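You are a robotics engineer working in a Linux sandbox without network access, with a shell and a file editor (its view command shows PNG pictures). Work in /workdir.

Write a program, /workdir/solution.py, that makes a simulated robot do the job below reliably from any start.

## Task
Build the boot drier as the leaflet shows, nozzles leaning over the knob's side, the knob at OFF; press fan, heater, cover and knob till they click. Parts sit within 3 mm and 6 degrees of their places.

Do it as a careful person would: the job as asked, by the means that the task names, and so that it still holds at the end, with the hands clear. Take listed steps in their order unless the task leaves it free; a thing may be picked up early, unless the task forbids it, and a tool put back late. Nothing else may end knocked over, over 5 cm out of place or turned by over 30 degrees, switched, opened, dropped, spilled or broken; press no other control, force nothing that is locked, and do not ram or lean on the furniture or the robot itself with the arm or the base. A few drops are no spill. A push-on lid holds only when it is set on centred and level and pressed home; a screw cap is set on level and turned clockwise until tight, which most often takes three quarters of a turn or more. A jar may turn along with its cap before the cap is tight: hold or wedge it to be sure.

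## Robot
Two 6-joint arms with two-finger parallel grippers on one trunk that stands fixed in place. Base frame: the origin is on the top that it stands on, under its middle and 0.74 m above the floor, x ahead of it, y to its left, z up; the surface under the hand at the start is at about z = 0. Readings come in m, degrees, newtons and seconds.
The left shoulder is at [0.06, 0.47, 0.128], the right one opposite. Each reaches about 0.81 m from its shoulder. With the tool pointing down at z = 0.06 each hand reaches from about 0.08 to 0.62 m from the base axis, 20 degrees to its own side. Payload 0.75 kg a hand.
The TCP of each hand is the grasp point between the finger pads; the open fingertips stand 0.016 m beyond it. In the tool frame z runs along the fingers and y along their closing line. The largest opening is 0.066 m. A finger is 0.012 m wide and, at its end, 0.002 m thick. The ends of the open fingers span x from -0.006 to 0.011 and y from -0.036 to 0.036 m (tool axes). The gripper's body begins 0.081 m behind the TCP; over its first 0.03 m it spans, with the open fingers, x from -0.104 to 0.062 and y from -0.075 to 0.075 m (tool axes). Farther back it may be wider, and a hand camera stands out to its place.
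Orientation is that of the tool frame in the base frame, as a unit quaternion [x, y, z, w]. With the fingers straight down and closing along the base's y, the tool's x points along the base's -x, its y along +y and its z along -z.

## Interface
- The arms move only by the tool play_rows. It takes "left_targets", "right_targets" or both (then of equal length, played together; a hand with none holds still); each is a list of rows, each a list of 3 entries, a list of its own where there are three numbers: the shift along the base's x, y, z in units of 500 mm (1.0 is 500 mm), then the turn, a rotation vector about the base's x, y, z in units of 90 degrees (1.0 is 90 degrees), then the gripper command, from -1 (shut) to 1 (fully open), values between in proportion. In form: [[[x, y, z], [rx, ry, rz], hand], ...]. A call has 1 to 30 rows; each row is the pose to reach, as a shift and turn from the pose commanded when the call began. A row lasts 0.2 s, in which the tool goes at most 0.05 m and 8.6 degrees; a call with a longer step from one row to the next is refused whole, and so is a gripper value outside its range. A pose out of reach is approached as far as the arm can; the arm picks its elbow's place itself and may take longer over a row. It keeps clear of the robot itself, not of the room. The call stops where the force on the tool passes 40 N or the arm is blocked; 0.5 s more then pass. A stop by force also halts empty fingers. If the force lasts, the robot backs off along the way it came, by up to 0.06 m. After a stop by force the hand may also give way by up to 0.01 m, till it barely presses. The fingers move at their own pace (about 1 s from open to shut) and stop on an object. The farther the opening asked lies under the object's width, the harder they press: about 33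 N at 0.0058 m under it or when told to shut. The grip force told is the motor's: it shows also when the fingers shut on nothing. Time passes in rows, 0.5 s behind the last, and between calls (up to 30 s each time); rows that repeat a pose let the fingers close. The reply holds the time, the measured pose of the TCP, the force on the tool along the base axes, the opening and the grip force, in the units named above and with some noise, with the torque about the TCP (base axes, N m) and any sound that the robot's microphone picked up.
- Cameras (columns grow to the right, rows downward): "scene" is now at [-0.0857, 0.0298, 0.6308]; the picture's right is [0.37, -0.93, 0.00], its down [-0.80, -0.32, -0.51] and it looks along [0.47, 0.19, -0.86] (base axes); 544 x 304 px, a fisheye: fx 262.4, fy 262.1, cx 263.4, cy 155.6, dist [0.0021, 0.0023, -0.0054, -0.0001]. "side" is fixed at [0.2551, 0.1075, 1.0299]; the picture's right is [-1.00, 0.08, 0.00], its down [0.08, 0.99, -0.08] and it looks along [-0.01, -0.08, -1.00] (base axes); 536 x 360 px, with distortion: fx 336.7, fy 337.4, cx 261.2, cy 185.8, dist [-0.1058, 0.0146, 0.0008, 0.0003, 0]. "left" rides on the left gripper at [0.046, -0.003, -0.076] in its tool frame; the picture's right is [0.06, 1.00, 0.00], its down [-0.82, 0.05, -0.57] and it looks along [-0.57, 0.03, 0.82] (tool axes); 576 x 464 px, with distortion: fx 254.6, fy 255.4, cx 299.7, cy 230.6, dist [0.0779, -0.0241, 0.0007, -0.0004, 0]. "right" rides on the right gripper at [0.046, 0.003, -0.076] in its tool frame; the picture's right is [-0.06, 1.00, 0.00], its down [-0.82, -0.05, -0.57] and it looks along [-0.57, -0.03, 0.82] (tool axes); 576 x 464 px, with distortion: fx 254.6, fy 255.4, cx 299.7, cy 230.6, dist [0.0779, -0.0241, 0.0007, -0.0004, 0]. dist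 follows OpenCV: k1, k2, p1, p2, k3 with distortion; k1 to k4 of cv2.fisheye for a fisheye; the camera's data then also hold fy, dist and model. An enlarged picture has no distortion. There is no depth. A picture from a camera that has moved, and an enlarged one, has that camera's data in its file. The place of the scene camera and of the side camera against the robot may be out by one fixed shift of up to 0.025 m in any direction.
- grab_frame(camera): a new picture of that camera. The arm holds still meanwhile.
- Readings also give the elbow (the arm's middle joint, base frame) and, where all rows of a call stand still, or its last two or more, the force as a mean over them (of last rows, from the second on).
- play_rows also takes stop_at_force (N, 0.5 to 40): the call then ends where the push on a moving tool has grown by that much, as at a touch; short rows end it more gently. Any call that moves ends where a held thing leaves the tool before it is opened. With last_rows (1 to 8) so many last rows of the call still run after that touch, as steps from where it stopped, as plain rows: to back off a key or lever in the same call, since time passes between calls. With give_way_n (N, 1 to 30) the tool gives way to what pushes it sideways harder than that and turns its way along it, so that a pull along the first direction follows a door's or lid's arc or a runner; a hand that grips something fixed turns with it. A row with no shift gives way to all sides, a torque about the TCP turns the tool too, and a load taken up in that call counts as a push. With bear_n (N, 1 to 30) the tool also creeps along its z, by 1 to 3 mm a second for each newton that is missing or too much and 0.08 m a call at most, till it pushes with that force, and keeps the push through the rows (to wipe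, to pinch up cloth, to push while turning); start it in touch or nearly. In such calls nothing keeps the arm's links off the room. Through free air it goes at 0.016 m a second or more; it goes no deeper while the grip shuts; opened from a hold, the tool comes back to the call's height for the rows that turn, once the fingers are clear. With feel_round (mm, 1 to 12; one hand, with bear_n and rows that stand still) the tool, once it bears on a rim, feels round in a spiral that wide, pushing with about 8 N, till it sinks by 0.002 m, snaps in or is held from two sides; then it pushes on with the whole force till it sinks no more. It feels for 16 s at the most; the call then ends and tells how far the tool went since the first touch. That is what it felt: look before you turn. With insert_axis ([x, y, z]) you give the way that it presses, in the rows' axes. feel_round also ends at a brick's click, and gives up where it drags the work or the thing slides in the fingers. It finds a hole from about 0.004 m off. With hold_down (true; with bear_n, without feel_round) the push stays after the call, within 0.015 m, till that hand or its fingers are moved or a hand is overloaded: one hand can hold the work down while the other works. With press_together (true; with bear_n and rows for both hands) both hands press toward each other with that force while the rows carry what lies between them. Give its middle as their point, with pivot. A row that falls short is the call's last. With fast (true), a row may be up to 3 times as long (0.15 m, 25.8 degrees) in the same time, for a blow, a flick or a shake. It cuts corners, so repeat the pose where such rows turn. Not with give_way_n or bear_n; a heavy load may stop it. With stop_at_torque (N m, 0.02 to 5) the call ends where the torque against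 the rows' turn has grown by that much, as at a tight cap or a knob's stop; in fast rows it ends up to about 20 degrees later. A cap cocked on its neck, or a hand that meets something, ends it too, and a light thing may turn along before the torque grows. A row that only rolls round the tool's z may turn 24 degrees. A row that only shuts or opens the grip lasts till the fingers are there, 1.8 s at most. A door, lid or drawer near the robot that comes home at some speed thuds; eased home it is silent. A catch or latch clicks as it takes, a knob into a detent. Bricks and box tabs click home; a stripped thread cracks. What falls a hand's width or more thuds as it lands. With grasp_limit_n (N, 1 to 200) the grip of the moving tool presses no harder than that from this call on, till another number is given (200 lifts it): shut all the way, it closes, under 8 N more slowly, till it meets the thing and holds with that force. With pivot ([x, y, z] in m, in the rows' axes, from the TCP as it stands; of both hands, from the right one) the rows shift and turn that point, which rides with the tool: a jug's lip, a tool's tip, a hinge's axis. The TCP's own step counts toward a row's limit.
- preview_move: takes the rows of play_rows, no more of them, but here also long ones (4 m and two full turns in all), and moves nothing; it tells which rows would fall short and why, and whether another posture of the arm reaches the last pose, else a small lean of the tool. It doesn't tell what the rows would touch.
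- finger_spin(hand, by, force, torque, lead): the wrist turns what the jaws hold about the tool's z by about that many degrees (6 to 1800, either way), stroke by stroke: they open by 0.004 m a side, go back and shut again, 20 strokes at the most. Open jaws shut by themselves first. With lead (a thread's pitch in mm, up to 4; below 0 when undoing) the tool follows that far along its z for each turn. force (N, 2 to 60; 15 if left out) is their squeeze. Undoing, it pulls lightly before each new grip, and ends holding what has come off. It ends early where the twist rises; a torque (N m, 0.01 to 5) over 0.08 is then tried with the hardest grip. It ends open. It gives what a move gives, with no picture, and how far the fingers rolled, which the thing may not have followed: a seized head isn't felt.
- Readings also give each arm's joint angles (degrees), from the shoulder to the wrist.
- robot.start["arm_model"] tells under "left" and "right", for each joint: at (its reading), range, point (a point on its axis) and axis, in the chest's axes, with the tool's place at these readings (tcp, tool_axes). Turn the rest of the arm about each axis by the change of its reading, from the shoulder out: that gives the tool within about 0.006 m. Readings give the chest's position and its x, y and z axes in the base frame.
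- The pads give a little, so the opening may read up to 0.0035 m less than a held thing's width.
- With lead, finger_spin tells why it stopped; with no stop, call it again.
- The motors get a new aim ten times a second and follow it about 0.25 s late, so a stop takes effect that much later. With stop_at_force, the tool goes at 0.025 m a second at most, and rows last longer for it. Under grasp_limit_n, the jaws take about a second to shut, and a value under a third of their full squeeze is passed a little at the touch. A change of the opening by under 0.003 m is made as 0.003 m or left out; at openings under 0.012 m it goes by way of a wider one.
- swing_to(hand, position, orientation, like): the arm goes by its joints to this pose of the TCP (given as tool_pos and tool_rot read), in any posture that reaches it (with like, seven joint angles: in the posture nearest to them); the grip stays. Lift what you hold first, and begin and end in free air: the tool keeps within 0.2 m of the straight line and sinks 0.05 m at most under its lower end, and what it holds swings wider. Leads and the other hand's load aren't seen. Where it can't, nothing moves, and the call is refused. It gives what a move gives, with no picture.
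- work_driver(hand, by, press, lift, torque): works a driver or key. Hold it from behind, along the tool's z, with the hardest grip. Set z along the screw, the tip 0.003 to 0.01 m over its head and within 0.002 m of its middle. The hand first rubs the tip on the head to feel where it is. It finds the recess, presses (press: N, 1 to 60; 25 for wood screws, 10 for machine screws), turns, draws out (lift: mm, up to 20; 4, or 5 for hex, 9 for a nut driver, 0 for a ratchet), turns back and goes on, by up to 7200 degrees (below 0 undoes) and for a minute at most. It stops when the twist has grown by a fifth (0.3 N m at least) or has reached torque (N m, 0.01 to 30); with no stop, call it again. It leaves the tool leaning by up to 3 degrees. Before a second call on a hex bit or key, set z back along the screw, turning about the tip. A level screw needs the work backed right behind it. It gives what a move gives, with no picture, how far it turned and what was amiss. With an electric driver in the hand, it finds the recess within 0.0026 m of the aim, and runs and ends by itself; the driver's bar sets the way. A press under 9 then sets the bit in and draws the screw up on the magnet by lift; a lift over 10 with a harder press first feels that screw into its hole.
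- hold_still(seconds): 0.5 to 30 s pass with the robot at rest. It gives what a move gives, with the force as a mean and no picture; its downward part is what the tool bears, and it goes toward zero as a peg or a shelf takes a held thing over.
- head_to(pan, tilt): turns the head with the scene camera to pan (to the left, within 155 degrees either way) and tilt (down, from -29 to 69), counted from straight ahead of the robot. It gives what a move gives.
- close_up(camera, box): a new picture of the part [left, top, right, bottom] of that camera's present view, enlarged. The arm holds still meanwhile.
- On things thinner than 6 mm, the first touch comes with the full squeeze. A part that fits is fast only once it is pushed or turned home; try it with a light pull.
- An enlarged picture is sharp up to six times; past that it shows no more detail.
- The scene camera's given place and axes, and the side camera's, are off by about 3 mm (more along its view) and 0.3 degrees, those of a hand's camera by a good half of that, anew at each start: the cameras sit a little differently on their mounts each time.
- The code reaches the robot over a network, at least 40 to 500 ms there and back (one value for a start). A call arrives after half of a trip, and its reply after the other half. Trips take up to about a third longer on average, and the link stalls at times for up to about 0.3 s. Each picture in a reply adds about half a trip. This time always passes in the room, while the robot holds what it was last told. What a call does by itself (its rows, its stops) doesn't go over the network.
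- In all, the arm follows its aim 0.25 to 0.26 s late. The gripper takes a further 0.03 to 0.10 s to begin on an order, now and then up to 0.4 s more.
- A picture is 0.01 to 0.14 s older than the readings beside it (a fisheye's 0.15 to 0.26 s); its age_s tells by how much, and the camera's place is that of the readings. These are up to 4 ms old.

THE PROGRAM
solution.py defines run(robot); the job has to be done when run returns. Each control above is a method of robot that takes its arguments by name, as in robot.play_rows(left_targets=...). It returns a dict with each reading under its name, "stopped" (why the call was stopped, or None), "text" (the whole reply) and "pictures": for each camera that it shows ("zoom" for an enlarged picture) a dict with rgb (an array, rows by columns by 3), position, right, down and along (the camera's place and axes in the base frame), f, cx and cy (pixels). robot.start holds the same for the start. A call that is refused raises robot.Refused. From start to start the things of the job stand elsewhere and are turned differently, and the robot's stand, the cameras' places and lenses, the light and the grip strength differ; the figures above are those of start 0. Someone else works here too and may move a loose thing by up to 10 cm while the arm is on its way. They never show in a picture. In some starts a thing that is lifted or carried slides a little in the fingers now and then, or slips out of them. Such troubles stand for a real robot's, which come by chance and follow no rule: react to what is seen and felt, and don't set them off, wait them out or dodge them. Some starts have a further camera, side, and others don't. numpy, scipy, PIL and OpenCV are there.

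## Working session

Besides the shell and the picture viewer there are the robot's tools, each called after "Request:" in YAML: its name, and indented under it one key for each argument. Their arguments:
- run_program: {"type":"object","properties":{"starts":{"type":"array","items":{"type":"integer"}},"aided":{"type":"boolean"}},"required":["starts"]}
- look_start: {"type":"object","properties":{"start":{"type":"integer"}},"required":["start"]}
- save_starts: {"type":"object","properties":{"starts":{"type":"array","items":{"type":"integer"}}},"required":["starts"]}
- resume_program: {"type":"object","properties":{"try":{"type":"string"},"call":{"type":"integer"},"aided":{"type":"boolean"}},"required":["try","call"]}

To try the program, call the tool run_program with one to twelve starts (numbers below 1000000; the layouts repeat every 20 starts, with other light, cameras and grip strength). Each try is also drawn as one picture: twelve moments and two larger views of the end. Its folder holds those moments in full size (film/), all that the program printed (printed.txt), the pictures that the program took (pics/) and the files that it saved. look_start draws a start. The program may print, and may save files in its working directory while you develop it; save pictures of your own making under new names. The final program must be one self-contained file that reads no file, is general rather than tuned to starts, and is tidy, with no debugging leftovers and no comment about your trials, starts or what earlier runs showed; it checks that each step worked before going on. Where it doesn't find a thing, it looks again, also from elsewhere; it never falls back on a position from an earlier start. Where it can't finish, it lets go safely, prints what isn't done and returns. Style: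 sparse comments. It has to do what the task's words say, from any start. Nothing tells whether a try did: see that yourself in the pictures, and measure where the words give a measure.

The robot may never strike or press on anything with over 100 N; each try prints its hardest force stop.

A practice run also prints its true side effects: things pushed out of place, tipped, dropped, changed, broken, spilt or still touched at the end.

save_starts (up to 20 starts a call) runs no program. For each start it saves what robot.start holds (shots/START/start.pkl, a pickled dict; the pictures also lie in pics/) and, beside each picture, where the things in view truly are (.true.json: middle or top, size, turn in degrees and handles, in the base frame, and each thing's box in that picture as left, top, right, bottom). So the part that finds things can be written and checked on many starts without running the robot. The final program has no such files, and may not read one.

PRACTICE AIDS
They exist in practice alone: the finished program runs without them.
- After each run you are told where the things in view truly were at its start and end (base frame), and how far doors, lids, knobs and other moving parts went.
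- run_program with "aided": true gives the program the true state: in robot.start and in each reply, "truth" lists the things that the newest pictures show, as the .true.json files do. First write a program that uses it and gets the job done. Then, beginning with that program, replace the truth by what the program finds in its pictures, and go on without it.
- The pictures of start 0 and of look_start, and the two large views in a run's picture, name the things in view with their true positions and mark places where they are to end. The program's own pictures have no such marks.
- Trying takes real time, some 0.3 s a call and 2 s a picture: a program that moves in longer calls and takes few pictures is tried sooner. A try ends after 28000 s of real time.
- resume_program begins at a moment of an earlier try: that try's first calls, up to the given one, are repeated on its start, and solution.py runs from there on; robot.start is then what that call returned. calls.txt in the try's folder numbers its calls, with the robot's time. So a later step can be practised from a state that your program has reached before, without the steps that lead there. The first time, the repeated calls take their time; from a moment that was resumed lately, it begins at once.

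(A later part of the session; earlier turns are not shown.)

```bash
cd /workdir && cat src/f_world.py src/h_plan.py
```

```text
# ---------------------------------------------------------------- finding things

BOARD_TOP = 6 * MM
MODEL_ERROR = spread(0.15, 0.1)
SEEN = 0.3


class Trouble(Exception):
    pass


class Stopped(Trouble):
    pass


def camera_pose(picture):
    u, _, v = np.linalg.svd(np.c_[picture['right'], picture['down'], picture['along']])
    return pose(u @ v, picture['position'])


class World:
    """The things on the table, and the head camera that finds them."""

    def __init__(self, robot):
        self.robot, self.belief, self.arms = robot, Belief(), []
        self.eye = Frame(self.belief, covariance=spread(12, 0.3))
        thing = partial(Thing, self.belief)
        self.board, self.leaflet = thing('board', make_board()), thing('leaflet', make_leaflet())
        self.stand = thing('stand', make_stand(), at(70, 165, 0), self.board, spread((1, 1, 0.1), 0.3))
        self.case, self.cover = thing('case', make_case()), thing('cover', make_cover())
        self.filter, self.heater = thing('filter', make_filter()), thing('heater', make_heater())
        self.fan, self.knob = thing('fan', make_fan()), thing('knob', make_knob())
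        tube, nozzle, base = make_tube(), make_nozzle(), make_column(115, 70, 120)
        self.tubes = [thing('tube', tube) for _ in range(2)]
        self.nozzles = [thing('nozzle', nozzle) for _ in range(2)]
        self.parts = [self.cover, *self.tubes, self.filter, self.heater, self.fan, *self.nozzles, self.knob]
        self.columns = [thing('post', make_column(55, 42, 450), EYE),
                        thing('base', base, at(60, 470, 0)), thing('base', base, at(60, -470, 0))]
        self.things = [self.board, self.leaflet, self.stand, self.case, *self.parts, *self.columns]
        self.lens, self.balance = None, 0

    def aim_head(self, pan=0, tilt=62):
        self.robot.head_to(pan=pan, tilt=tilt)
        self.robot.hold_still(seconds=0.5)
        error = delta(camera_pose(self.lens), self.eye.T) if self.lens else np.zeros(6)
        self.eye.loosen(spread(1, 0.2) if self.lens else 0)
        self.lens = self.robot.grab_frame(camera='scene')['pictures']['scene']
        self.eye.local = moved(camera_pose(self.lens), error)
        self.belief.refresh()

    def zoom(self, point, radius):
        """An enlarged head-camera picture of what lies within the radius of a point."""
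        lens, p = self.lens, apply(inv(self.eye.T), np.array(point, float))
        centre = lens['f'] * np.arctan2(norm(p[:2]), p[2]) * unit(p[:2]) + [lens['cx'], lens['cy']]
        size = np.array(lens['rgb'].shape[1::-1])
        half = np.clip(lens['f'] * radius / norm(p), 45, size[1] / 2)
        centre = np.clip(centre, half, size - half)
        box = np.r_[centre - half, centre + half].astype(int).tolist()
        return View(self.robot.close_up(camera='scene', box=box)['pictures']['zoom'], self.eye)

    def overview(self):
        return [self.zoom((0.27, y, 0), 0.26) for y in (0.225, -0.205)]

    def around(self, thing):
        """Everything else that may show beside or in front of a thing."""
        scene = [(t.kind.shape, t.T) for t in self.things if t.known and t is not thing]
        return scene + [piece for arm in self.arms for piece in arm.pieces()]

    def expect(self, thing, view):
        H, S = self.belief.between(thing, view.frame, thing.T[:3, 3])
        return H, S + MODEL_ERROR

    def observe(self, views, thing, start=None, enough=SEEN):
        """Fits a thing near where it is expected and learns from that. None if it is out of sight."""
        shape, T, others = thing.kind.shape, thing.T, self.around(thing)
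        outlines = [Outline(view, shape, T, others, 60) for view in views]
        outlines = sorted((o for o in outlines if o.trust.sum() > 8), key=lambda o: -o.trust.sum())
        if not outlines:
            return None
        views = [o.view for o in outlines]
        H, S = self.expect(thing, views[0])
        J = outlines[0].jacobian(T)
        blur = 1.0 if start is not None else np.sqrt(((J @ S) * J).sum(1).mean())
        if blur > 4:
            depth = np.median(views[0].local(apply(T, outlines[0].points))[:, 2])
            fit = search(views, shape, [(T, S)], others, min(4 * blur * depth / views[0].f, 0.06))
            if fit is None:
                return False
            start, blur = fit.T, 1.0
        windows = np.geomspace(max(3, 2.5 * blur), 1.5, 5)
        fit = Fit(views, shape, T if start is None else start, others, (T, S), windows)
        if fit.score < enough:
            return False
        self.belief.absorb(H, S, delta(T, fit.T), fit.covariance)
        return True

    def resting(self, kind, T, doubt=4 * MM):
        """The pose lowered onto board or table, with its covariance; near the board's edge also tipped."""
        corners = apply(T, kind.shape.corners)
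        floor = corners[:, 2].min()
        low = corners[corners[:, 2] < floor + 4 * MM]
        spot = apply(inv(self.board.T), low)[:, :2]
        inset = np.array([0.135, 0.35]) - np.abs(spot)
        if inset.min() > doubt or inset.min(1).max() < -doubt:
            return [(shifted(T, UP * (BOARD_TOP * (inset.min() > 0) - floor)), spread((40, 40, 0.5), (0.7, 0.7, 30)))]
        axis = inset.min(0).argmin()
        outward, foot = self.board.T[:3, axis] * np.sign(spot[:, axis].mean()), (low.min(0) + low.max(0)) / 2
        tip = min(np.degrees(1.8 * BOARD_TOP / np.ptp(low @ outward)), 20)
        tipped = pose(turn(np.cross(UP, outward) * tip), foot * [1, 1, 0] + UP * BOARD_TOP) @ shifted(T, -foot)
        return [(P, spread((40, 40, 2.5), (0.7 * tip, 0.7 * tip, 30)))
                for P in (shifted(T, UP * (BOARD_TOP - floor)), tipped)]

    def upright(self, T, kind):
        """The rest of a kind that is nearest to a pose, at the same place and heading."""
        rest = max(kind.rests, key=lambda r: r[2, :3] @ T[2, :3])
        level = pose(rz(yaw_of(T @ inv(rest)))) @ rest
        return shifted(level, apply(T, kind.shape.middle) - apply(level, kind.shape.middle))

    def mismatch(self, rgb, paint):
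        """How unlike a paint these colours are, allowing for shade."""
        d = ((np.log(rgb + 8) - self.balance - paint) @ OPPONENT.T).astype(np.float32)
        d[..., 0] *= np.where(d[..., 0] < 0, 0.25, 0.5)
        return (d * d).sum(-1)

    def painted(self, view, paint):
        """The pixels of a view that look most like this paint."""
        names = ('board', 'table', 'dark', 'white', 'orange', 'red', 'blue', 'teal')
        return np.argmin([self.mismatch(view.smooth(1.0), PAINT[n]) for n in names], 0) == names.index(paint)

    def explained(self, view, shape, T, others):
        """The share of the disc round a shape whose colours the shape accounts for and nothing else does."""
        centre, line = apply(T, shape.middle), np.linspace(-1, 1, 36)
        grid = np.stack(np.meshgrid(line, line), -1).reshape(-1, 2)
        uv = view.project(centre + grid @ view.camera[:3, :2].T * shape.radius)
        uv = uv[view.inside(uv)]
        if not len(uv):
            return 0
        _, colour, owner = view.cast([(shape, T), *others], uv)
        seen, behind = view.sample(uv[None], 1.0)[0], view.cast([(shape, shifted(T, UP * 9)), *others], uv)[1]
        there, absent = self.mismatch(seen, colour), self.mismatch(seen, behind)
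        return ((absent - there) / (absent + there + 0.02))[owner == 0].sum() / len(grid)

    def places(self, view, z):
        return view.on_level(np.stack(np.meshgrid(*map(np.arange, view.size)), -1), z)

    def seeds(self, views, thing):
        """Where the views show most of a thing's paint that no known thing accounts for."""
        kind, found = thing.kind, []
        for view in views:
            places = self.places(view, BOARD_TOP + kind.shape.middle[2])
            mask = self.painted(view, kind.paint) & (np.abs(places[..., :2] - [0.3, 0]) < [0.32, 0.5]).all(-1)
            mask = mask.astype(np.float32)
            for other in self.things:
                hides = other is self.leaflet or other in self.columns or other.kind is kind
                if other.known and (hides or kind.paint in other.kind.shape.colours):
                    hull = cv2.convexHull(view.project(apply(other.T, other.kind.shape.corners)).astype(np.int32))
                    cv2.fillConvexPoly(mask, hull, 0)
                    cv2.polylines(mask, [hull], True, 0, 5)
            sigma = min(0.45 * kind.shape.radius, 0.04) * view.f / norm(view.on_level(view.c, 0) - view.camera[:3, 3]) * 0.9
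            mass = cv2.GaussianBlur(mask, (0, 0), sigma, borderType=cv2.BORDER_CONSTANT)
            rows, columns = np.nonzero((mass == cv2.dilate(mass, np.ones((15, 15)))) & (mass > 0.03))
            found += zip(mass[rows, columns], places[rows, columns])
        chosen = []
        for _, place in sorted(found, key=lambda f: -f[0]):
            if all(norm(place - other) > 0.03 for other in chosen):
                chosen.append(place)
        return chosen[:4]

    def match(self, view, thing, place):
        """The best fit of a thing that rests, in any way, about the line of sight to a place."""
        kind, fits = thing.kind, []
        pixel, others = view.project(place), self.around(thing)
        ground = [(self.board.kind.shape, self.board.T)]

        def merit(fit):
            return fit.score * self.explained(view, kind.shape, fit.T, others)

        for rest in kind.rests:
            corners = apply(rest, kind.shape.corners)
            centre = view.on_level(pixel, BOARD_TOP + apply(rest, kind.shape.middle)[2])
            step = np.clip(0.45 / norm(corners[:, :2], axis=1).max(), 7, 20)
            poses = [pose(rz(a), centre) @ rest for a in np.arange(0, 360, step)]
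            priors = [prior for T in poses for prior in self.resting(kind, T, 12 * MM)]
            fit = search([view], kind.shape, priors, ground, 0.014 + 0.35 * kind.shape.radius, 11, 4, merit)
            if fit:
                prior = min(self.resting(kind, self.upright(fit.T, kind)), key=lambda p: norm(delta(p[0], fit.T)[3:]))
                fit = Fit([view], kind.shape, fit.T, others, prior, (5, 4, 3, 2, 1.5))
                fit.merit = merit(fit) * (1 if rest is kind.rests[0] else 0.85)
                fits.append(fit)
        return max(fits, key=lambda fit: fit.merit, default=None)

    def find(self, views, thing, zoom):
        thing.known, best = False, None
        for place in self.seeds(views, thing):
            view = zoom(place, 1.3 * thing.kind.shape.radius)
            fit = self.match(view, thing, place)
            if fit and fit.score > SEEN and fit.merit > 0.012 and (best is None or fit.merit > best[0].merit):
                best = fit, view
            if best and best[0].merit > 0.03 and best[0].score > 0.42:
                break
        if best:
            fit, view = best
            thing.reset(fit.prior[0], None, fit.prior[1])
            thing.known = bool(self.observe([view], thing, fit.T))
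        return thing.known

    def find_board(self, views):
        places = np.concatenate([self.places(view, BOARD_TOP)[::3, ::3].reshape(-1, 3) for view in views])
        rgb = np.concatenate([view.smooth(1.0)[::3, ::3].reshape(-1, 3) for view in views])
        logs, inside = np.log(rgb + 8), (np.abs(places[:, :2] - [0.3, 0]) < [0.27, 0.45]).all(1)
        table = np.median(logs[inside], axis=0)
        tint = logs - table
        green = inside & (tint[:, 1] - tint[:, 0] > 0.2) & (tint[:, 2] - tint[:, 0] < 0.6) & (tint[:, 1] > -1.1)
        if green.sum() < 500:
            return False
        self.balance = np.median(logs[green], axis=0) - PAINT['board']
        PAINT['table'] = np.median(logs[inside & (places[:, 0] < 0.14)], axis=0) - self.balance
        centre = np.percentile(places[green], (2, 98), axis=0).mean(0)
        return self.settle(views, self.board, [pose(rz(a), centre) for a in range(-9, 10, 3)],
                           spread((30, 30, 0.1), (0.05, 0.05, 5)), 0.04)

    def find_leaflet(self, views):
        feet = [self.board.T @ at(180, y, -6) for y in range(-150, 151, 50)]
        guesses = [T @ pose(rz(a)) for T in feet for a in (-6, -3, 0, 3, 6)]
        return self.settle(views, self.leaflet, guesses, spread((40, 40, 0.5), (0.3, 1, 5)), 0.03,
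                           lambda fit: fit.score * ((inv(self.board.T) @ fit.T)[0, 3] > 0.147))

    def settle(self, views, thing, guesses, covariance, radius, judge=lambda fit: fit.score):
        """Finds a big flat thing from a few guesses."""
        thing.reset(guesses[0], None, covariance)
        S, others = self.expect(thing, views[0])[1], self.around(thing)
        fits = [search(order, thing.kind.shape, [(T, S) for T in guesses], others, radius, 14, 6, judge)
                for order in (views, views[::-1])]
        fit = max(filter(None, fits), key=judge, default=None)
        if fit:
            thing.reset(fit.prior[0], None, covariance)
        thing.known = bool(fit and self.observe(views, thing, fit.T))
        return thing.known


# ---------------------------------------------------------------- planning

MARGIN, LIFT = 28 * MM, 45 * MM


def approach_opening(width):
    return min(width + 16 * MM, WIDEST)


def release_opening(width):
    return min(width + 9 * MM, WIDEST)


class Room:
    """Boxes round things, for the arms to keep clear of."""

    def __init__(self, placed):
        self.into = np.array([inv(T @ pose(p=centre)) for kind, T in placed for centre, _ in kind.blocks])
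        self.half = np.concatenate([kind.blocks[:, 1] for kind, _ in placed])

    def distances(self, points, boxes=slice(None)):
        d = np.abs(apply(self.into[boxes], points)) - self.half[boxes, None]
        return norm(np.maximum(d, 0), axis=2) + np.minimum(d.max(2), 0)

    def clearance(self, points, radii):
        floor, sparse = (points[:, 2] - radii).min(), slice(None, None, -7)
        near = np.flatnonzero(self.distances(points[sparse]).min(1) < 0.15)
        return min(floor, (self.distances(points, near) - radii).min(initial=1))


def route(arm, room, goal):
    """Joint-space corners from here to the goal that keep the arm and its load clear."""
    load = np.zeros((0, 3)) if arm.held is None else apply(arm.held.local, arm.held.kind.hull)

    def state(q):
        points, radii = arm.body(q, max(arm.gap, arm.opening))
        T = arm.joints.forward(q + arm.joints.offsets) @ arm.tool.local
        points, radii = np.r_[apply(T, load), points], np.r_[np.zeros(len(load)), radii]
        return room.clearance(points, radii), points

    ends = [state(arm.q), state(goal)]

    def free(a, b):
        count = int(np.abs((b - a) / [1.5, 1.5, 2, 4, 4, 6]).max()) + 2
        for q in np.linspace(a, b, count)[np.argsort(np.arange(count) % 4, kind='stable')]:
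            clearance, points = state(q)
            away = [c - 2 * MM + 0.2 * norm(points - p, axis=1).min() for c, p in ends]
            if clearance < min(MARGIN, *away):
                return False
        return True

    if free(arm.q, goal):
        return [goal]
    def detour(q, size):
        if random.random() < 0.4:
            return q + size * (random.normal(size=6) * [1, 0, 2, 1, 2, 1] + random.random() * np.array([0, -12, 3, 0, 7, 0]))
        T = arm.joints.forward(q)
        away = random.random() * UP - random.random() * T[:3, 2] + 0.3 * random.normal(size=3)
        return arm.joints.inverse(shifted(T, 0.06 * size * away))

    random, exits = np.random.default_rng(0), ([arm.q], [goal])
    for attempt in range(500):
        end = attempt % 2
        own, other = exits[end], exits[1 - end]
        q = np.clip(detour(own[0], 1 + 0.03 * attempt ** 0.9), LOWEST + 2, HIGHEST - 2)
        if free(own[0], q):
            own.append(q)
            for p in other[:1] + other[:0:-1][:4]:
                if free(p, q):
                    return [c for c in ([p, q] if end else [q, p]) if c is not arm.q and c is not goal] + [goal]
    raise Trouble('no clear way')


class Planner:
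    """Chooses arm and grasp for a part, and where to set it down on the way if one grasp won't do."""

    def __init__(self, world, part, seat):
        self.world, self.part, self.seat, self.kind = world, part, seat, part.kind
        self.others = [(t.kind, t.T) for t in world.things if t.known and t is not part]
        self.room = Room(self.others)
        self.grasps = np.array([grasp for grasp, _ in self.kind.grasps])
        self.choices = [(arm, *grasp) for arm in world.arms for grasp in self.kind.grasps]

    def reach(self, poses, rise, lean):
        """The cost of each choice of arm and grasp at each pose of the part, obstacles aside."""
        tools = poses[:, None] @ self.grasps
        slant = 180 - tilt_of(tools)
        usable = (slant < 100) & ((tools[..., 2, :3] @ HAND[:, :3].T - HAND[:, 3]).min(-1) + tools[..., 2, 3] > 0)
        costs = []
        for arm in self.world.arms:
            low, high = arm.solve(tools[usable]), arm.solve(shifted(tools[usable], UP * rise))
            cost = np.full(usable.shape, np.inf)
            cost[usable] = np.where(np.abs(high - low).max(-1) < 40, arm.strain(low) + arm.strain(high), np.inf) / 2
            costs.append(cost + (slant / lean) ** 2)
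        return np.concatenate(costs, 1)

    def crowding(self, T, choice, opening, rise):
        """A cost for how near the arm comes to anything as it rises from the part."""
        arm, grasp, width = choice
        itself, least = Room([(self.kind, T)]), 1
        for height in (0, rise, *np.arange(10 * MM, rise, 14 * MM)):
            body = arm.body(arm.solve(shifted(T @ grasp, UP * height)), opening(width))
            least = min(least, self.room.clearance(*body))
            if least < 1 * MM or (itself.distances(body[0]) - body[1]).min() < 0.5 * MM:
                return np.inf
        return 5 * np.exp(-least / (5 * MM))

    def spots(self, rests):
        """Free, flat places to set the part down, in several headings."""
        board, radius = self.world.board, norm(self.kind.shape.corners[:, :2], axis=1).max()
        grid = np.stack(np.meshgrid(np.arange(0.12, 0.47, 0.02), np.arange(-0.42, 0.43, 0.02), 0.03), -1).reshape(-1, 3)
        inset = (np.array([0.135, 0.35]) - np.abs(apply(inv(board.T), grid)[:, :2])).min(1)
        space = Room([p for p in self.others if p[0] is not board.kind]).distances(grid).min(0) - radius
        worth = np.where((np.abs(inset) > radius + 8 * MM) & (space > 12 * MM), np.minimum(space, 0.09), 0)
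        poses, costs = [], []
        while worth.max() > 0 and len(poses) < 26 * 18 * len(rests):
            k = worth.argmax()
            worth[norm(grid - grid[k], axis=1) < 0.065] = 0
            place = np.r_[grid[k, :2], BOARD_TOP * (inset[k] > 0)]
            poses += [pose(rz(a), place) @ rest for rest in rests for a in range(0, 360, 20)]
            costs += [4 + 3 * norm(place - self.part.middle) + 2 * np.exp(-space[k] / 0.02)] * 18 * len(rests)
        return np.array(poses).reshape(-1, 4, 4), np.array(costs)

    def search(self, rests, shunned):
        seats = np.array([self.seat.T @ twin for twin in self.kind.twins])
        spots, fees = self.spots(rests) if rests else (np.zeros((0, 4, 4)), [])
        poses, first_seat = np.concatenate([[self.part.T], spots, seats]), 1 + len(spots)
        cost = np.r_[self.reach(poses[:first_seat], LIFT, 40), self.reach(seats, self.seat.rise, 22)]
        cost[0] += [3 * shunned.count(k) for k in range(len(self.choices))]
        fees, checked = np.r_[np.inf, fees, np.zeros(len(seats))], set()

        def check(legs):
            for place, k in set(legs) - checked:
                opening, rise = (release_opening, self.seat.rise) if place >= first_seat else (approach_opening, LIFT)
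                cost[place, k] += self.crowding(poses[place], self.choices[k], opening, rise)
                checked.add((place, k))

        if rests:
            check((p, k) for p, k in zip(*np.nonzero(cost < np.inf)) if p == 0 or p >= first_seat)
        for _ in range(3000):
            value, stages = np.where(np.arange(len(poses)) < first_seat, np.inf, 0), []
            for _ in range(4 if rests else 1):
                onward = cost + (value + fees)[:, None]
                target = onward.argmin(0)
                total = cost + onward[target, np.arange(len(target))]
                stages.insert(0, (total.argmin(1), target))
                value[:first_seat] = total[:first_seat].min(1)
            if value[0] == np.inf:
                return np.inf, None
            here, legs = 0, []
            for choice, target in stages:
                if here < first_seat:
                    legs += [(here, choice[here]), (target[choice[here]], choice[here])]
                    here = legs[-1][0]
            if checked.issuperset(legs):
                place, k = legs[1]
                return value[0], (k, poses[place], place >= first_seat)
            check(legs)
        return np.inf, None

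    def plan(self, shunned=()):
        """The first leg: the index of a choice, the pose to bring the part to, and whether that is its seat."""
        cost, leg = self.search([], list(shunned))
        if cost > 10:
            cost, leg = self.search(self.kind.rests[:1], list(shunned))
        if leg is None:
            cost, leg = self.search(self.kind.rests, list(shunned))
        if leg is None:
            raise Trouble('no way to hold the ' + self.part.name)
        return leg
```

View /workdir/v/leaf.png

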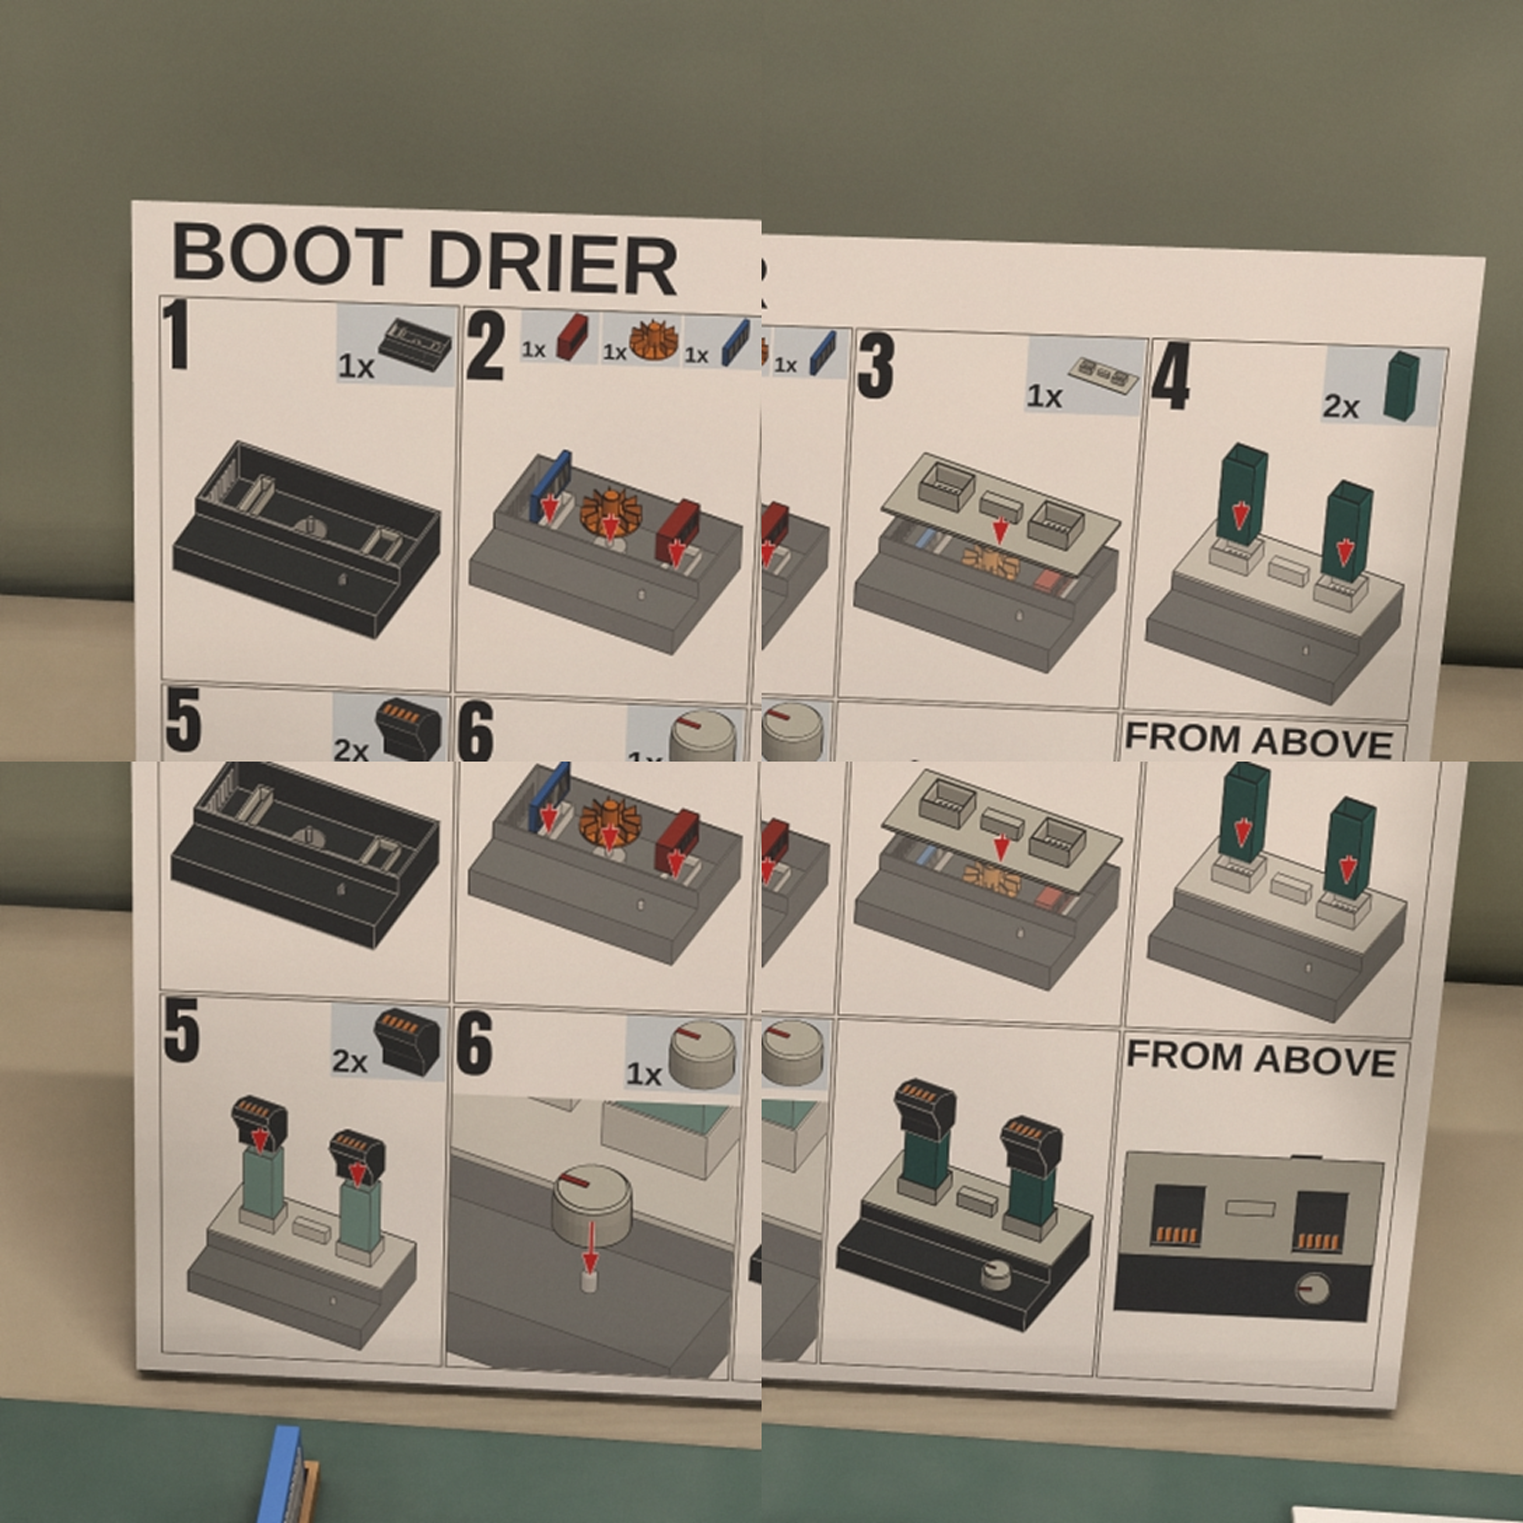

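View /workdir/start0/pics/000_scene.png

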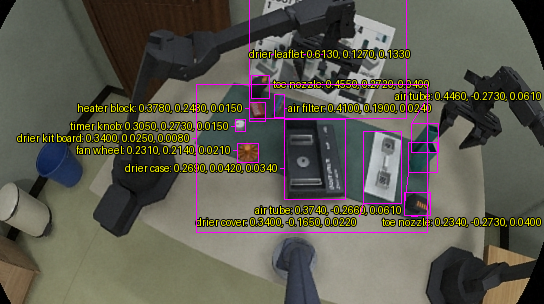

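```bash
cd /workdir && ls runs; cat exp1.py; grep -n "" runs/008_start0/log.txt | grep -v " obs " | sed -n '1,140p' | cut -c1-170
```

```text
002_start13
003_start13
004_start10
005_start6
006_start6
007_start20
007_start21
007_start22
007_start27
007_start29
007_start30
007_start31
007_start32
007_start33
007_start34
008_start0
008_start3
009_start3
009_start5
010_start3
def run(robot):
    import pickle
    b=Builder(robot); out=[]; last=[None]; R0=Arm.read
    def R1(s,r): last[0]={k:v for k,v in r.items() if k!='pictures'}; R0(s,r)
    Arm.read=R1
    for arm,p in((b.arms[0],(330,60)),(b.arms[1],(300,-200))):
        arm.swing([arm.solve(at(p[0],p[1],215,rz(-40*arm.side)@ry(180)))])
        q0=arm.sent.copy(); amp=np.array([.6,1.8,.9,.6,.6,.6])
        def go(d,tag,n=1,hold=2):
            arm.play(list(np.linspace(arm.sent,q0+d,n+1)[1:]),hold=hold); out.append((arm.name,tag,arm.sent.copy(),arm.q.copy(),last[0]))
        for k in range(8): go(amp*0,'still')
        for k in range(5): arm.read(robot.hold_still(seconds=.5)); out.append((arm.name,'hold',arm.sent.copy(),arm.q.copy(),last[0]))
        for k in range(30): go(amp*(k+4)/8,'ramp',hold=(2 if k<15 else 6))
        for k in range(6): go(amp*33/8,'still')
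        arm.swing([arm.home])
    pickle.dump(out,open('exp.pkl','wb'))
1:1 6   swing l 1 [  1.7 -37.  110.4  -0.9 106.1   1.5] err [ 1.7 -0.6 -1.6 -0.9  1.6  1.5] off [0. 0. 0. 0. 0. 0.]
2:2 11   swing r 1 [ -0.9 -36.9 111.4   0.6 104.9  -0.6] err [-0.9 -0.4 -0.6  0.6  0.4 -0.6] off [0. 0. 0. 0. 0. 0.]
15:17 14 SURVEY []
16:18 50   swing l 1 [-60.2  -5.5 102.3  -0.2  83.8 -34.9] err [-1.4  0.3  1.2 -0.2 -0.9 -1.1] off [0. 0. 0. 0. 0. 0.]
22:20 54   swing l 1 [-61.2   4.5  90.9  -6.1  69.8   8.2] err [ 0.2  0.6  0.2 -1.2  0.3  0.5] off [ 0.2  1.4 -1.7  2.6  4.   1.4]
28:22 61   swing l 1 [-35.1   1.7  93.   -9.5  89.2 -46.6] err [-0.5 -0.7  0.3  1.1 -0.6 -0.5] off [ 0.2  1.4 -1.7  2.3  4.1  1.5]
35:23 61 PICK left filter 8 lean 1 [403.2 192.3  23.3] tilt 1
36:24 64   grip 24 -> 23.7 [ 3.7 -2.9  1.3]
37:25 67   swing l 1 [-38.   19.1  92.3  -3.1  64.7 -39.3] err [ 0.  -0.1  0.8 -0.3 -0.5 -0.3] off [-0.3  0.8 -1.3  2.2  4.2  1. ]
41:27 70   glide l [  1.6  -2.5 -23.   -0.2  -0.6  -0.2] err [-1.7  2.3 -1.4  0.3  0.6 -0.2] F [ 0.5 -0.6  1.7]  gap 23.7
42:28 72   glide l [ 1.7 -2.3  1.4 -0.3 -0.6  0.2] err [-0.1 -0.3 -1.   0.  -0.3 -0.6] F [ 0.7 -0.3 -1.9]  gap 23.7
44:30 74   glide l [ -0.8   0.2 -16.   -0.    0.5   0.6] err [-0.5  0.4 -0.3 -0.1 -0.2  0.2] F [ 0.4 -0.4  1.8]  gap 23.7
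46:32 76   grip 0 -> 6.7 [ 1.1 -1.4  2.6]
47:33 79   glide l [ 0.  0. 14.  0.  0.  0.] err [ 1.  -0.8 -0.3 -0.1 -0.   0.1] F [ 0.6 -0.4 -3. ]  gap 6.7
48:34 81   glide l [ 0.  0. 31.  0.  0.  0.] err [ 0.5  0.5  0.1  0.2 -0.1  0.2] F [ 0.5 -0.1 -2.9]  gap 6.7
50:35 81  in hand [-0.5  0.1 -0.1  0.3 -2.7  0.3]
51:35 81 INSERT filter lean 3
52:36 87   swing l 2 [-73.1  21.8  82.4  -2.9  74.9  -7.1] err [ 0.2  0.3 -0.1 -0.4 -0.   0.3] off [-0.1  0.9 -1.4  2.2  4.3  1.1]
57:38 87  sight [ 1.5  2.2 58.2 -0.2  0.7 -0.4]
58:39 90   glide l [ -0.8  -2.9 -28.2   0.5  -0.5   0.4] err [-0.7  0.9  0.6  0.1  0.4 -0.1] F [ 0.5 -0.5  2. ]  gap 6.7
59:40 92   glide l [ 0.7 -0.9 -0.6 -0.1 -0.4  0.1] err [-0.2 -1.7 -1.1 -0.1 -0.3 -0.1] F [-0.5  2.4  0.3]  gap 6.7
60:41 94   glide l [0.2 1.7 1.1 0.1 0.3 0.1] err [-0.5  0.9  0.   0.3  0.1 -0.1] F [ 0.8 -3.6 -1.8]  gap 6.7
65:43 94  sight [ 0.3  1.7 30.4  0.4 -0.   0.1]
66:44 96   glide l [ 0.3 -1.4 -8.4 -0.4 -0.1 -0.1] err [-1.   0.1  0.5  0.1  0.2 -0.2] F [-0.1 -0.4  1.9]  gap 6.7
67:45 98   glide l [ 1.  -0.1 -0.5 -0.1 -0.2  0.2] err [ 0.8  0.1  0.5  0.1 -0.1  0.1] F [ 1.1 -4.9 -1. ]  gap 6.7
68:46 100   glide l [-0.8 -0.1 -0.5 -0.1  0.1 -0.1] err [-0.8 -0.4  0.8  0.1 -0.1  0.1] F [ 1.7 -5.5 -0.8]  gap 6.7
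69:47 101   glide l [ 0.8  0.4 -0.8 -0.1  0.1 -0.1] err [ 0.6  0.3  0.2 -0.4  0.4  0.1] F [ 1.6 -6.2 -0.5]  gap 6.7
74:49 101  sight [ 0.5  0.6 22.5  0.1  0.5  0.3]
75:50 104   glide l [-0.6 -0.9 -0.5  0.2 -0.5 -0.3] err [-0.3  0.2 -0.1 -0.  -0.2  0.2] F [-1.   3.6  0.2]  gap 6.7
80:52 104  sight [-0.   0.1 22.1 -0.  -0.1  0.2]
81:53 106   glide l [ 0.  0. -2.  0.  0.  0.] err [-0.1  0.1 -0.3 -0.   0.  -0. ] F [ 0.3 -0.8  1.9] push 0 gap 6.7
82:54 108   glide l [ 0.1 -0.1 -2.   0.  -0.   0. ] err [-0.1  0.3 -0.2  0.1  0.1 -0. ] F [-0.3 -0.1  3. ] push 0 gap 6.7
83:55 110   glide l [ 0.1 -0.3 -2.  -0.1 -0.1  0. ] err [-0.5  0.7 -0.4  0.2 -0.1  0.1] F [0.3 0.3 3.3] push 0 gap 6.7
84:56 111   glide l [ 0.5 -0.7 -2.  -0.2  0.1 -0.1] err [-0.6  0.3  1.1  0.2 -0.1  0.1] F [-0.5  0.2  4.2] push 0 gap 6.7
85:57 113   glide l [ 0.6 -0.3 -2.  -0.2  0.1 -0.1] err [-0.5  0.6  0.7  0.2 -0.   0.1] F [-0.6  1.9  4.7] push 0 gap 6.7
86:58 114   glide l [ 0.5 -0.6 -2.  -0.2  0.  -0.1] err [-0.6  0.6  1.6  0.2 -0.   0.1] F [-0.9  1.8  6.4] push 0 gap 6.7
87:59 116   glide l [ 0.6 -0.6 -0.5 -0.2  0.  -0.1] err [-0.9  1.  -1.7  0.1  0.1 -0.1] F [-0.1 -0.3  5.5] push 3 gap 6.7
88:60 117   glide l [ 0.9 -1.  -0.5 -0.1 -0.1  0.1] err [-0.5  0.8 -0.4  0.1  0.2 -0.1] F [-2.6  7.5  4.2] push 3 gap 6.7
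89:61 119   glide l [ 0.5 -0.8 -0.5 -0.1 -0.2  0.1] err [-0.5  0.5  0.5  0.1  0.1 -0.1] F [-1.7  6.5  6.2] push 3 gap 6.7
90:62 120   glide l [ 0.5 -0.5 -0.5 -0.1 -0.1  0.1] err [-0.9  0.7 -0.6  0.2  0.2 -0.2] F [-1.3  3.   7.9] push 6 gap 6.7
91:63 122   glide l [ 0.9 -0.7 -0.5 -0.2 -0.2  0.2] err [-0.9  0.7 -0.7  0.   0.1 -0.2] F [-0.7  1.3  7.3] push 6 gap 6.7
92:64 124   glide l [ 0.9 -0.7 -0.5 -0.  -0.1  0.2] err [-1.   1.  -0.2  0.1  0.1 -0.1] F [-2.3  4.8  6.4] push 6 gap 6.7
93:65 125   glide l [ 1.  -0.9 -0.5 -0.1 -0.1  0.1] err [-0.9  0.6 -0.3  0.1  0.1 -0.2] F [-1.6  3.   8. ] push 9 gap 6.7
94:66 127   glide l [ 0.9 -0.6 -0.5 -0.1 -0.1  0.2] err [-1.   0.7 -0.6  0.2  0.2 -0.2] F [-1.1  3.5  9.2] push 9 gap 6.7
95:67 128   glide l [ 1.  -0.7 -0.5 -0.2 -0.2  0.2] err [-1.1  0.7  0.4  0.1  0.2 -0.2] F [-1.1  2.5 13.8] push 9 gap 6.7
96:68 130  bore 17.6 (False,) [-0.6  1.1  4.8  0.1 -0.1  0.1]
97:69 132   grip 17 -> 16.6 [ 0.2 -1.4 -0.3]
98:70 136   glide l [ 0.  0. 60.  0.  0.  0.] err [ 1.  -2.5 -0.7 -0.1  0.1  0.2] F [-0.3  0.3 -2.9]  gap 16.6
105:71 136 SEATED filter True click False [ 0.2 -0.1  5.7  0.1 -0.1 -0. ]
106:71 136 PICK left fan 16 lean 0 [222.1 216.5  21.2] tilt 0
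107:72 141   grip 32 -> 31.8 [ 1.2 -3.4 -0.9]
108:73 145   swing l 1 [-57.6  -5.5 124.   -0.4  56.6 -59.6] err [-0.4 -1.5  0.2  1.3  0.4 -0.3] off [-0.1  0.6 -1.1  2.   4.5  1.2]
112:75 148   glide l [ -0.9  -2.2 -33.9  -0.3   1.3   0.5] err [-1.2  1.3 -0.7 -0.2 -0.2  0.5] F [-0.1  0.2  1.6]  gap 31.8
113:76 150   glide l [ 1.2 -1.3  0.7  0.2  0.2 -0.5] err [ 0.5 -1.3 -0.7 -0.3 -0.2  0. ] F [-2.1  2.9 -0.4]  gap 31.8
114:77 152   glide l [-0.5  1.3  0.7  0.3  0.2 -0. ] err [ 1.5 -2.   4.5 -0.8 -0.3 -0.1] F [ 0.4 -0.6 -2.6]  gap 31.8
115:78 153   glide l [-1.5  2.  -4.5  0.8  0.3  0.1] err [-0.3  0.3  0.1  0.2  0.3  0.2] F [0.3 0.  0.9]  gap 31.8
117:80 156   glide l [  0.4  -1.  -18.7  -0.2  -0.2  -0.1] err [-0.9  0.8  1.6  0.1  0.1 -0. ] F [-0.6  1.2  8.6]  gap 31.8
118:81 157   glide l [ 0.9 -0.8 -1.6 -0.1 -0.1  0. ] err [-0.1 -0.7  1.7 -0.  -0.2  0.1] F [-5.2  5.9 13.1]  gap 32.6
120:83 160   grip 0 -> 14.4 [-3.4  5.3  7.3]
121:84 162   glide l [ 0.  0. 14.  0.  0.  0.] err [ 0.2  0.8 -1.4  0.1  0.2 -0.1] F [-0.1  0.1 -3.3]  gap 14.4
122:85 165   glide l [ 0.  0. 31.  0.  0.  0.] err [ 0.1 -0.2 -1.3  0.   0.  -0.1] F [ 0.   0.2 -3.3]  gap 14.4
124:86 165  in hand [ 1.1  0.2  0.6 -0.   0.3 -0.1]
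125:86 165 INSERT fan lean 0
126:88 177   swing l 2 [-65.2  21.6  84.5  -3.3  72.9  91.4] err [ 0.5  2.6 -2.6 -0.9  2.7  0.8] off [-0.1  0.5 -0.9  2.   4.5  1.2]
131:90 177  sight [ 1.4  1.1 44.7  2.8  1.  -0.3]
132:91 181   glide l [ -2.1  -0.2 -16.7  -2.2  -2.    0.3] err [-1.1  1.  -5.3  0.9  0.5  0. ] F [ 2.7 -5.5 -0.4]  gap 14.4
133:92 182   glide l [ 1.1 -1.   5.3 -0.9 -0.5 -0. ] err [ 0.9  0.6 -0.2 -0.1 -0.1  0. ] F [ 1.8 -4.8 -0.8]  gap 14.4
138:94 182  sight [ 1.2  0.6 27.9 -0.   0.  -0.1]
139:95 185   glide l [-0.9 -1.  -7.9  0.  -0.   0.1] err [-0.4  0.   1.1 -0.1 -0.2 -0.1] F [ 0.7 -0.8  1.7]  gap 14.4
144:97 185  sight [-0.1  0.3 20.8 -0.2 -0.2 -0.1]
145:98 188   glide l [-0.  0. -2.  0.  0.  0.] err [ 0.2 -0.2 -0.8  0.1  0.2 -0.1] F [ 0.2 -0.3  1.3] push 0 gap 14.4
146:99 189   glide l [-0.2  0.2 -2.  -0.1 -0.2  0.1] err [ 0.2 -0.5  1.5 -0.   0.  -0. ] F [ 1.1 -2.4  1.3] push 0 gap 14.4
147:100 191   glide l [-0.2  0.5 -0.5  0.  -0.   0. ] err [-0.1 -0.3 -0.3 -0.   0.  -0. ] F [ 1.6 -3.9 -0.3] push 4 gap 14.4
148:101 192   glide l [ 0.1  0.3 -2.   0.  -0.   0. ] err [-0.  -0.  -0.5  0.1  0.3 -0.1] F [-0.5  0.6  0.9] push 0 gap 14.4
149:102 194   glide l [ 0.   0.  -2.  -0.1 -0.3  0.1] err [ 1.1  0.   0.5 -0.   0.  -0.1] F [ 0.2 -1.   1.7] push 0 gap 14.4
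150:103 196   glide l [-1.1 -0.  -2.   0.  -0.   0.1] err [ 0.2  0.2  0.2  0.1 -0.1 -0.3] F [ 0.6 -0.7  1.6] push 0 gap 14.4
151:104 197   glide l [-0.2 -0.2 -2.  -0.1  0.1  0.3] err [ 0.   0.2  0.3 -0.   0.  -0. ] F [ 0.5 -1.4  2.1] push 0 gap 14.4
152:105 199   glide l [-0.1 -0.2 -2.   0.  -0.   0. ] err [-0.1 -0.1  0.2 -0.1  0.   0.1] F [ 0.7 -1.2  1.9] push 0 gap 14.4
153:106 200   glide l [ 0.1  0.1 -2.   0.1 -0.  -0.1] err [-0.2 -0.1 -0.7 -0.1  0.  -0.1] F [ 0.3 -0.9  2. ] push 0 gap 14.4
154:107 202   glide l [ 0.2  0.1 -2.   0.1 -0.   0.1] err [-0.1 -0.  -0.  -0.1  0.  -0.2] F [ 0.9 -1.9  2.2] push 0 gap 14.4
155:108 204   glide l [ 0.1  0.  -2.   0.1 -0.   0.2] err [ 0.  -0.2  0.4 -0.2  0.2 -0.2] F [ 0.4 -1.8  1.9] push 0 gap 14.4
156:109 205   glide l [-0.   0.2 -2.   0.2 -0.2  0.2] err [-0.2 -0.3  0.8 -0.2  0.2 -0.2] F [ 0.8 -1.6  5.1] push 0 gap 14.4
157:110 207   glide l [ 0.2  0.3 -2.   0.2 -0.2  0.2] err [-0.1 -0.5  1.8 -0.3  0.1 -0.2] F [ 0.3 -1.1  8.6] push 0 gap 14.4
158:111 208   glide l [ 0.1  0.5 -0.5  0.3 -0.1  0.2] err [-0.3 -0.1  0.8 -0.2  0.2 -0.2] F [-0.1  1.2  1.7] push 2 gap 14.4
159:112 210   glide l [ 0.3  0.1 -0.5  0.2 -0.2  0.2] err [-0.3 -0.2  0.3 -0.2  0.2 -0.2] F [0.1 0.1 5.7] push 6 gap 14.4
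160:113 211   glide l [ 0.3  0.2 -0.5  0.2 -0.2  0.2] err [-0.6  0.4 -0.2 -0.1 -0.1 -0.2] F [-0.  -1.2 11.4] push 10 gap 14.4
161:114 213  bore 21.8 (False,) [-0.3 -0.1 -0.4 -0.5 -0.2 -0.3]
162:115 214   glide l [-0.  0. -2.  0.  0.  0.] err [ 0.2 -0.5  1.8 -0.1  0.1 -0.1] F [ 0.  -0.   7.1] push 0 gap 14.4
163:116 216   glide l [-0.2  0.5 -0.5  0.1 -0.1  0.1] err [ 0.  -0.2  0.5 -0.1  0.1 -0.1] F [ 1.8 -4.6  6.7] push 4 gap 14.4
164:117 218   glide l [-0.   0.2 -0.5  0.1 -0.1  0.1] err [-0.1 -0.   0.2 -0.1 -0.1 -0.1] F [ 0.1 -1.  10.5] push 8 gap 14.4
165:118 219   glide l [ 0.1  0.  -0.5  0.1  0.1  0.1] err [-0.3  0.3  0.4 -0.   0.  -0.1] F [-0.6  1.1 10.8] push 12 gap 14.4
166:119 221   glide l [ 0.3 -0.3 -0.5  0.  -0.   0.1] err [-0.4  0.3  0.1  0.1  0.  -0.1] F [-0.4  0.1 14.2] push 16 gap 14.4
167:120 222   glide l [ 0.4 -0.3 -0.5 -0.1 -0.   0.1] err [-0.6  0.1 -0.5  0.1  0.1 -0.1] F [-1.3  0.5 20. ] push 20 gap 14.4
168:121 224   glide l [ 0.6 -0.1 -0.5 -0.1 -0.1  0.1] err [-0.7  0.2  0.6 -0.3 -0.1 -0.1] F [ 1.9 -5.7 16. ] push 20 gap 14.4
169:122 225   glide l [ 0.7 -0.2 -0.5  0.3  0.1  0.1] err [-0.7  0.2  0.3 -0.3 -0.1 -0.1] F [ 0.2 -2.1 19.7] push 24 gap 14.4
170:123 227   glide l [ 0.7 -0.2 -0.5  0.3  0.1  0.1] err [-0.8  0.3  0.4 -0.3 -0.1 -0.1] F [ 0.3 -2.6 20.9] push 28 gap 14.4
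171:124 229   glide l [ 0.8 -0.3 -0.5  0.3  0.1  0.1] err [-0.9  0.3  0.3 -0.3  0.1 -0.1] F [ 0.5 -3.6 23.6] push 32 gap 14.4
172:125 230   glide l [ 0.9 -0.3 -0.5  0.3 -0.1  0.1] err [-1.   0.  -0.5 -0.2 -0.  -0.1] F [ 1.5 -4.6 24.3] push 36 gap 14.4
173:126 232   glide l [ 1.  -0.  -0.5  0.2  0.   0.1] err [-1.   0.1 -1.9 -0.   0.1 -0. ] F [ 1.9 -5.9 24. ] push 36 gap 14.1
174:127 233  bore 5.8 (False,) [-0.4 -0.  -5.2 -0.5 -0.1 -0.1]
175:128 240   grip 25 -> 17.4 [-1.3  2.9 -0.3]
176:129 244   glide l [ 0.  0. 52.  0.  0.  0.] err [-0.1 -0.4 -1.4  0.3  0.2 -0. ] F [ 0.3 -0.3 -3. ]  gap 25.2
181:130 244 SEATED fan True click False [-0.1  1.   0.  -1.2  0.5 -3.9]
182:130 244 PICK left heater 56 lean 55 [369.8 251.4  14.9] tilt 90
183:131 250   grip 66 -> 65.5 [ 0.4 -0.1 -2.3]
184:132 257   swing l 2 [ -21.6   -5.2  149.6 -115.1   22.6  135.8] err [ 1.3 -2.7  1.5  8.4 -2.2 -7.2] off [ 0.   0.4 -0.9  2.   4.3  1.1]
188:134 260   glide l [ 19.3 -13.4 -20.9  -4.3  -2.6   2. ] err [-1.   4.1 -2.9  1.3 -0.2  1.2] F [-2.6  1.5  1.7]  gap 65.5
189:135 262   glide l [ 1.  -4.1  2.9 -1.3  0.2 -1.2] err [-0.5 -0.  -0.5  0.5 -0.3 -0. ] F [-2.6  0.6  1.4]  gap 65.5
191:137 264   glide l [  0.9  -1.3 -17.7  -0.6   0.3   0. ] err [ 2.6  0.5  1.9 -0.1 -0.8  0.4] F [-1.4  0.8  2. ]  gap 65.5
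192:138 266   glide l [-2.6 -0.5 -1.9  0.1  0.8 -0.4] err [ 0.9  0.3  0.   0.2 -0.   0.2] F [-1.8  0.9  3.4]  gap 65.5
194:140 268   glide l [-0.6 -1.  -0.1  0.1  0.2 -0.1] err [-0.5 -1.4  2.5 -0.2 -0.2 -0.5] F [ 0.3 -0.1 -3.4]  gap 65.5
195:141 269   glide l [ 0.5  1.4 -2.5  0.2  0.2  0.5] err [-0.  -0.5 -0.2  0.2  0.  -0.1] F [ 0.1 -0.   4.7]  gap 65.5
196:142 271   grip 0 -> 54.8 [ 0.4 -0.4  5.6]
197:143 274   glide l [ 0.  0. 14.  0.  0.  0.] err [-0.2 -0.6 -0.1 -0.1  0.2  0.2] F [ 0.6 -0.  -3.6]  gap 54.8
198:144 276   glide l [ 0.  0. 31.  0.  0.  0.] err [-0.1 -2.1 -0.2 -0.4  0.2 -0.1] F [-0.   0.7 -3.8]  gap 54.8
200:145 276  in hand [-0.   0.2  0.   0.1  0.  -0. ]
201:145 276 SET heater [460. 420.   0.]
202:146 280 TEXT [] stopped in row 8 (left hand): the held thing left the tool; the commanded pose is now the measured one None
203:146 280 TROUBLE ('stopped in row 8 (left hand): the held thing left the tool; the commanded pose is now the measured one',)
204:147 286   swing l 1 [ -1.6 -35.4 111.3  -4.5 104.3   4.2] err [-1.6  1.  -0.7 -4.5 -0.2  4.2] off [ 0.1  0.2 -0.2  2.1  3.5  1.2]
213:160 289 SURVEY []
214:160 289 PICK left heater 56 lean 45 [338.4 251.8  15.4] tilt 90
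215:161 302   grip 66 -> 65.9 [ 0.9  0.1 -0.2]
216:162 308   swing l 1 [-23.2  -7.2 145.8 -85.5  21.7 108.7] err [ 0.5  0.5  0.6 -1.4  0.3  1.4] off [ 0.   0.2 -0.2  2.1  3.5  1.2]
222:164 311   glide l [  1.5  -3.2 -23.1  -0.7  -1.3  -0.2] err [-0.8 -0.2 -1.3 -0.   0.3  0.5] F [ 0.5 -0.2  1.4]  gap 65.9
224:166 313   glide l [  0.8  -0.3 -17.1   0.   -0.4  -0.4] err [ 0.2 -0.1  0.5 -0.2 -0.2  0.1] F [ 0.3 -0.7  3.5]  gap 65.9
226:168 316   grip 0 -> 54.8 [-0.2  0.1  5.3]
227:169 318   glide l [ 0.  0. 14.  0.  0.  0.] err [ 0.1  0.6 -0.4  0.6 -0.  -0.3] F [ 0.1  0.5 -3.3]  gap 54.8
228:170 321   glide l [ 0.  0. 31.  0.  0.  0.] err [-0.2  0.4 -1.3  0.2  0.2 -0.1] F [-0.1 -0.3 -3.3]  gap 54.8
230:171 321  in hand [ 0.3  0.1  1.1  0.2  0.7 -0.2]
231:171 321 SET heater [360. 340.   6.]
232:172 328   swing l 1 [ -0.7  15.9 111.3 -39.2  77.9 -46. ] err [-0.6  0.6 -0.8  0.5  0.4 -0.9] off [ 0.   0.3 -0.3  2.1  3.5  1.1]
237:174 331   glide l [ -2.3   4.4 -38.3  -0.7  -1.1   0.9] err [ 0.2  0.8  0.6  0.3 -0.   0. ] F [1.3 0.  1.1]  gap 54.8
238:175 333   glide l [-0.2 -0.8 -0.6 -0.3  0.  -0. ] err [-0.3  0.5 -0.7  0.3  0.   0.2] F [-0.1  0.3  1. ]  gap 54.8
239:176 335   glide l [ 0.  0. -2.  0.  0.  0.] err [ 0.7  0.1 -0.6  0.  -0.1  0. ] F [1.2 0.3 0.8] push 0 gap 54.8
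240:177 336   glide l [-0.7 -0.1 -2.  -0.   0.1 -0. ] err [ 0.2 -0.4 -0.6  0.1 -0.   0.1] F [0.2 0.7 0.9] push 0 gap 54.8
241:178 338   glide l [-0.2  0.4 -2.  -0.1  0.  -0.1] err [ 0.1 -0.4 -0.8  0.2 -0.1 -0.2] F [1.  0.2 1.3] push 0 gap 54.8
242:179 339   glide l [-0.1  0.4 -2.  -0.2  0.1  0.2] err [ 0.5 -0.5  1.  -0.2 -0.2  0.3] F [-1.2  1.1  6.6] push 0 gap 54.8
243:180 341   glide l [-0.5  0.5 -2.   0.2  0.2 -0.3] err [ 0.4 -0.7  2.  -0.3 -0.2  0.5] F [-0.9  1.4  6.2] push 0 gap 54.8
244:181 342  bore 9.0 (False,) 
```

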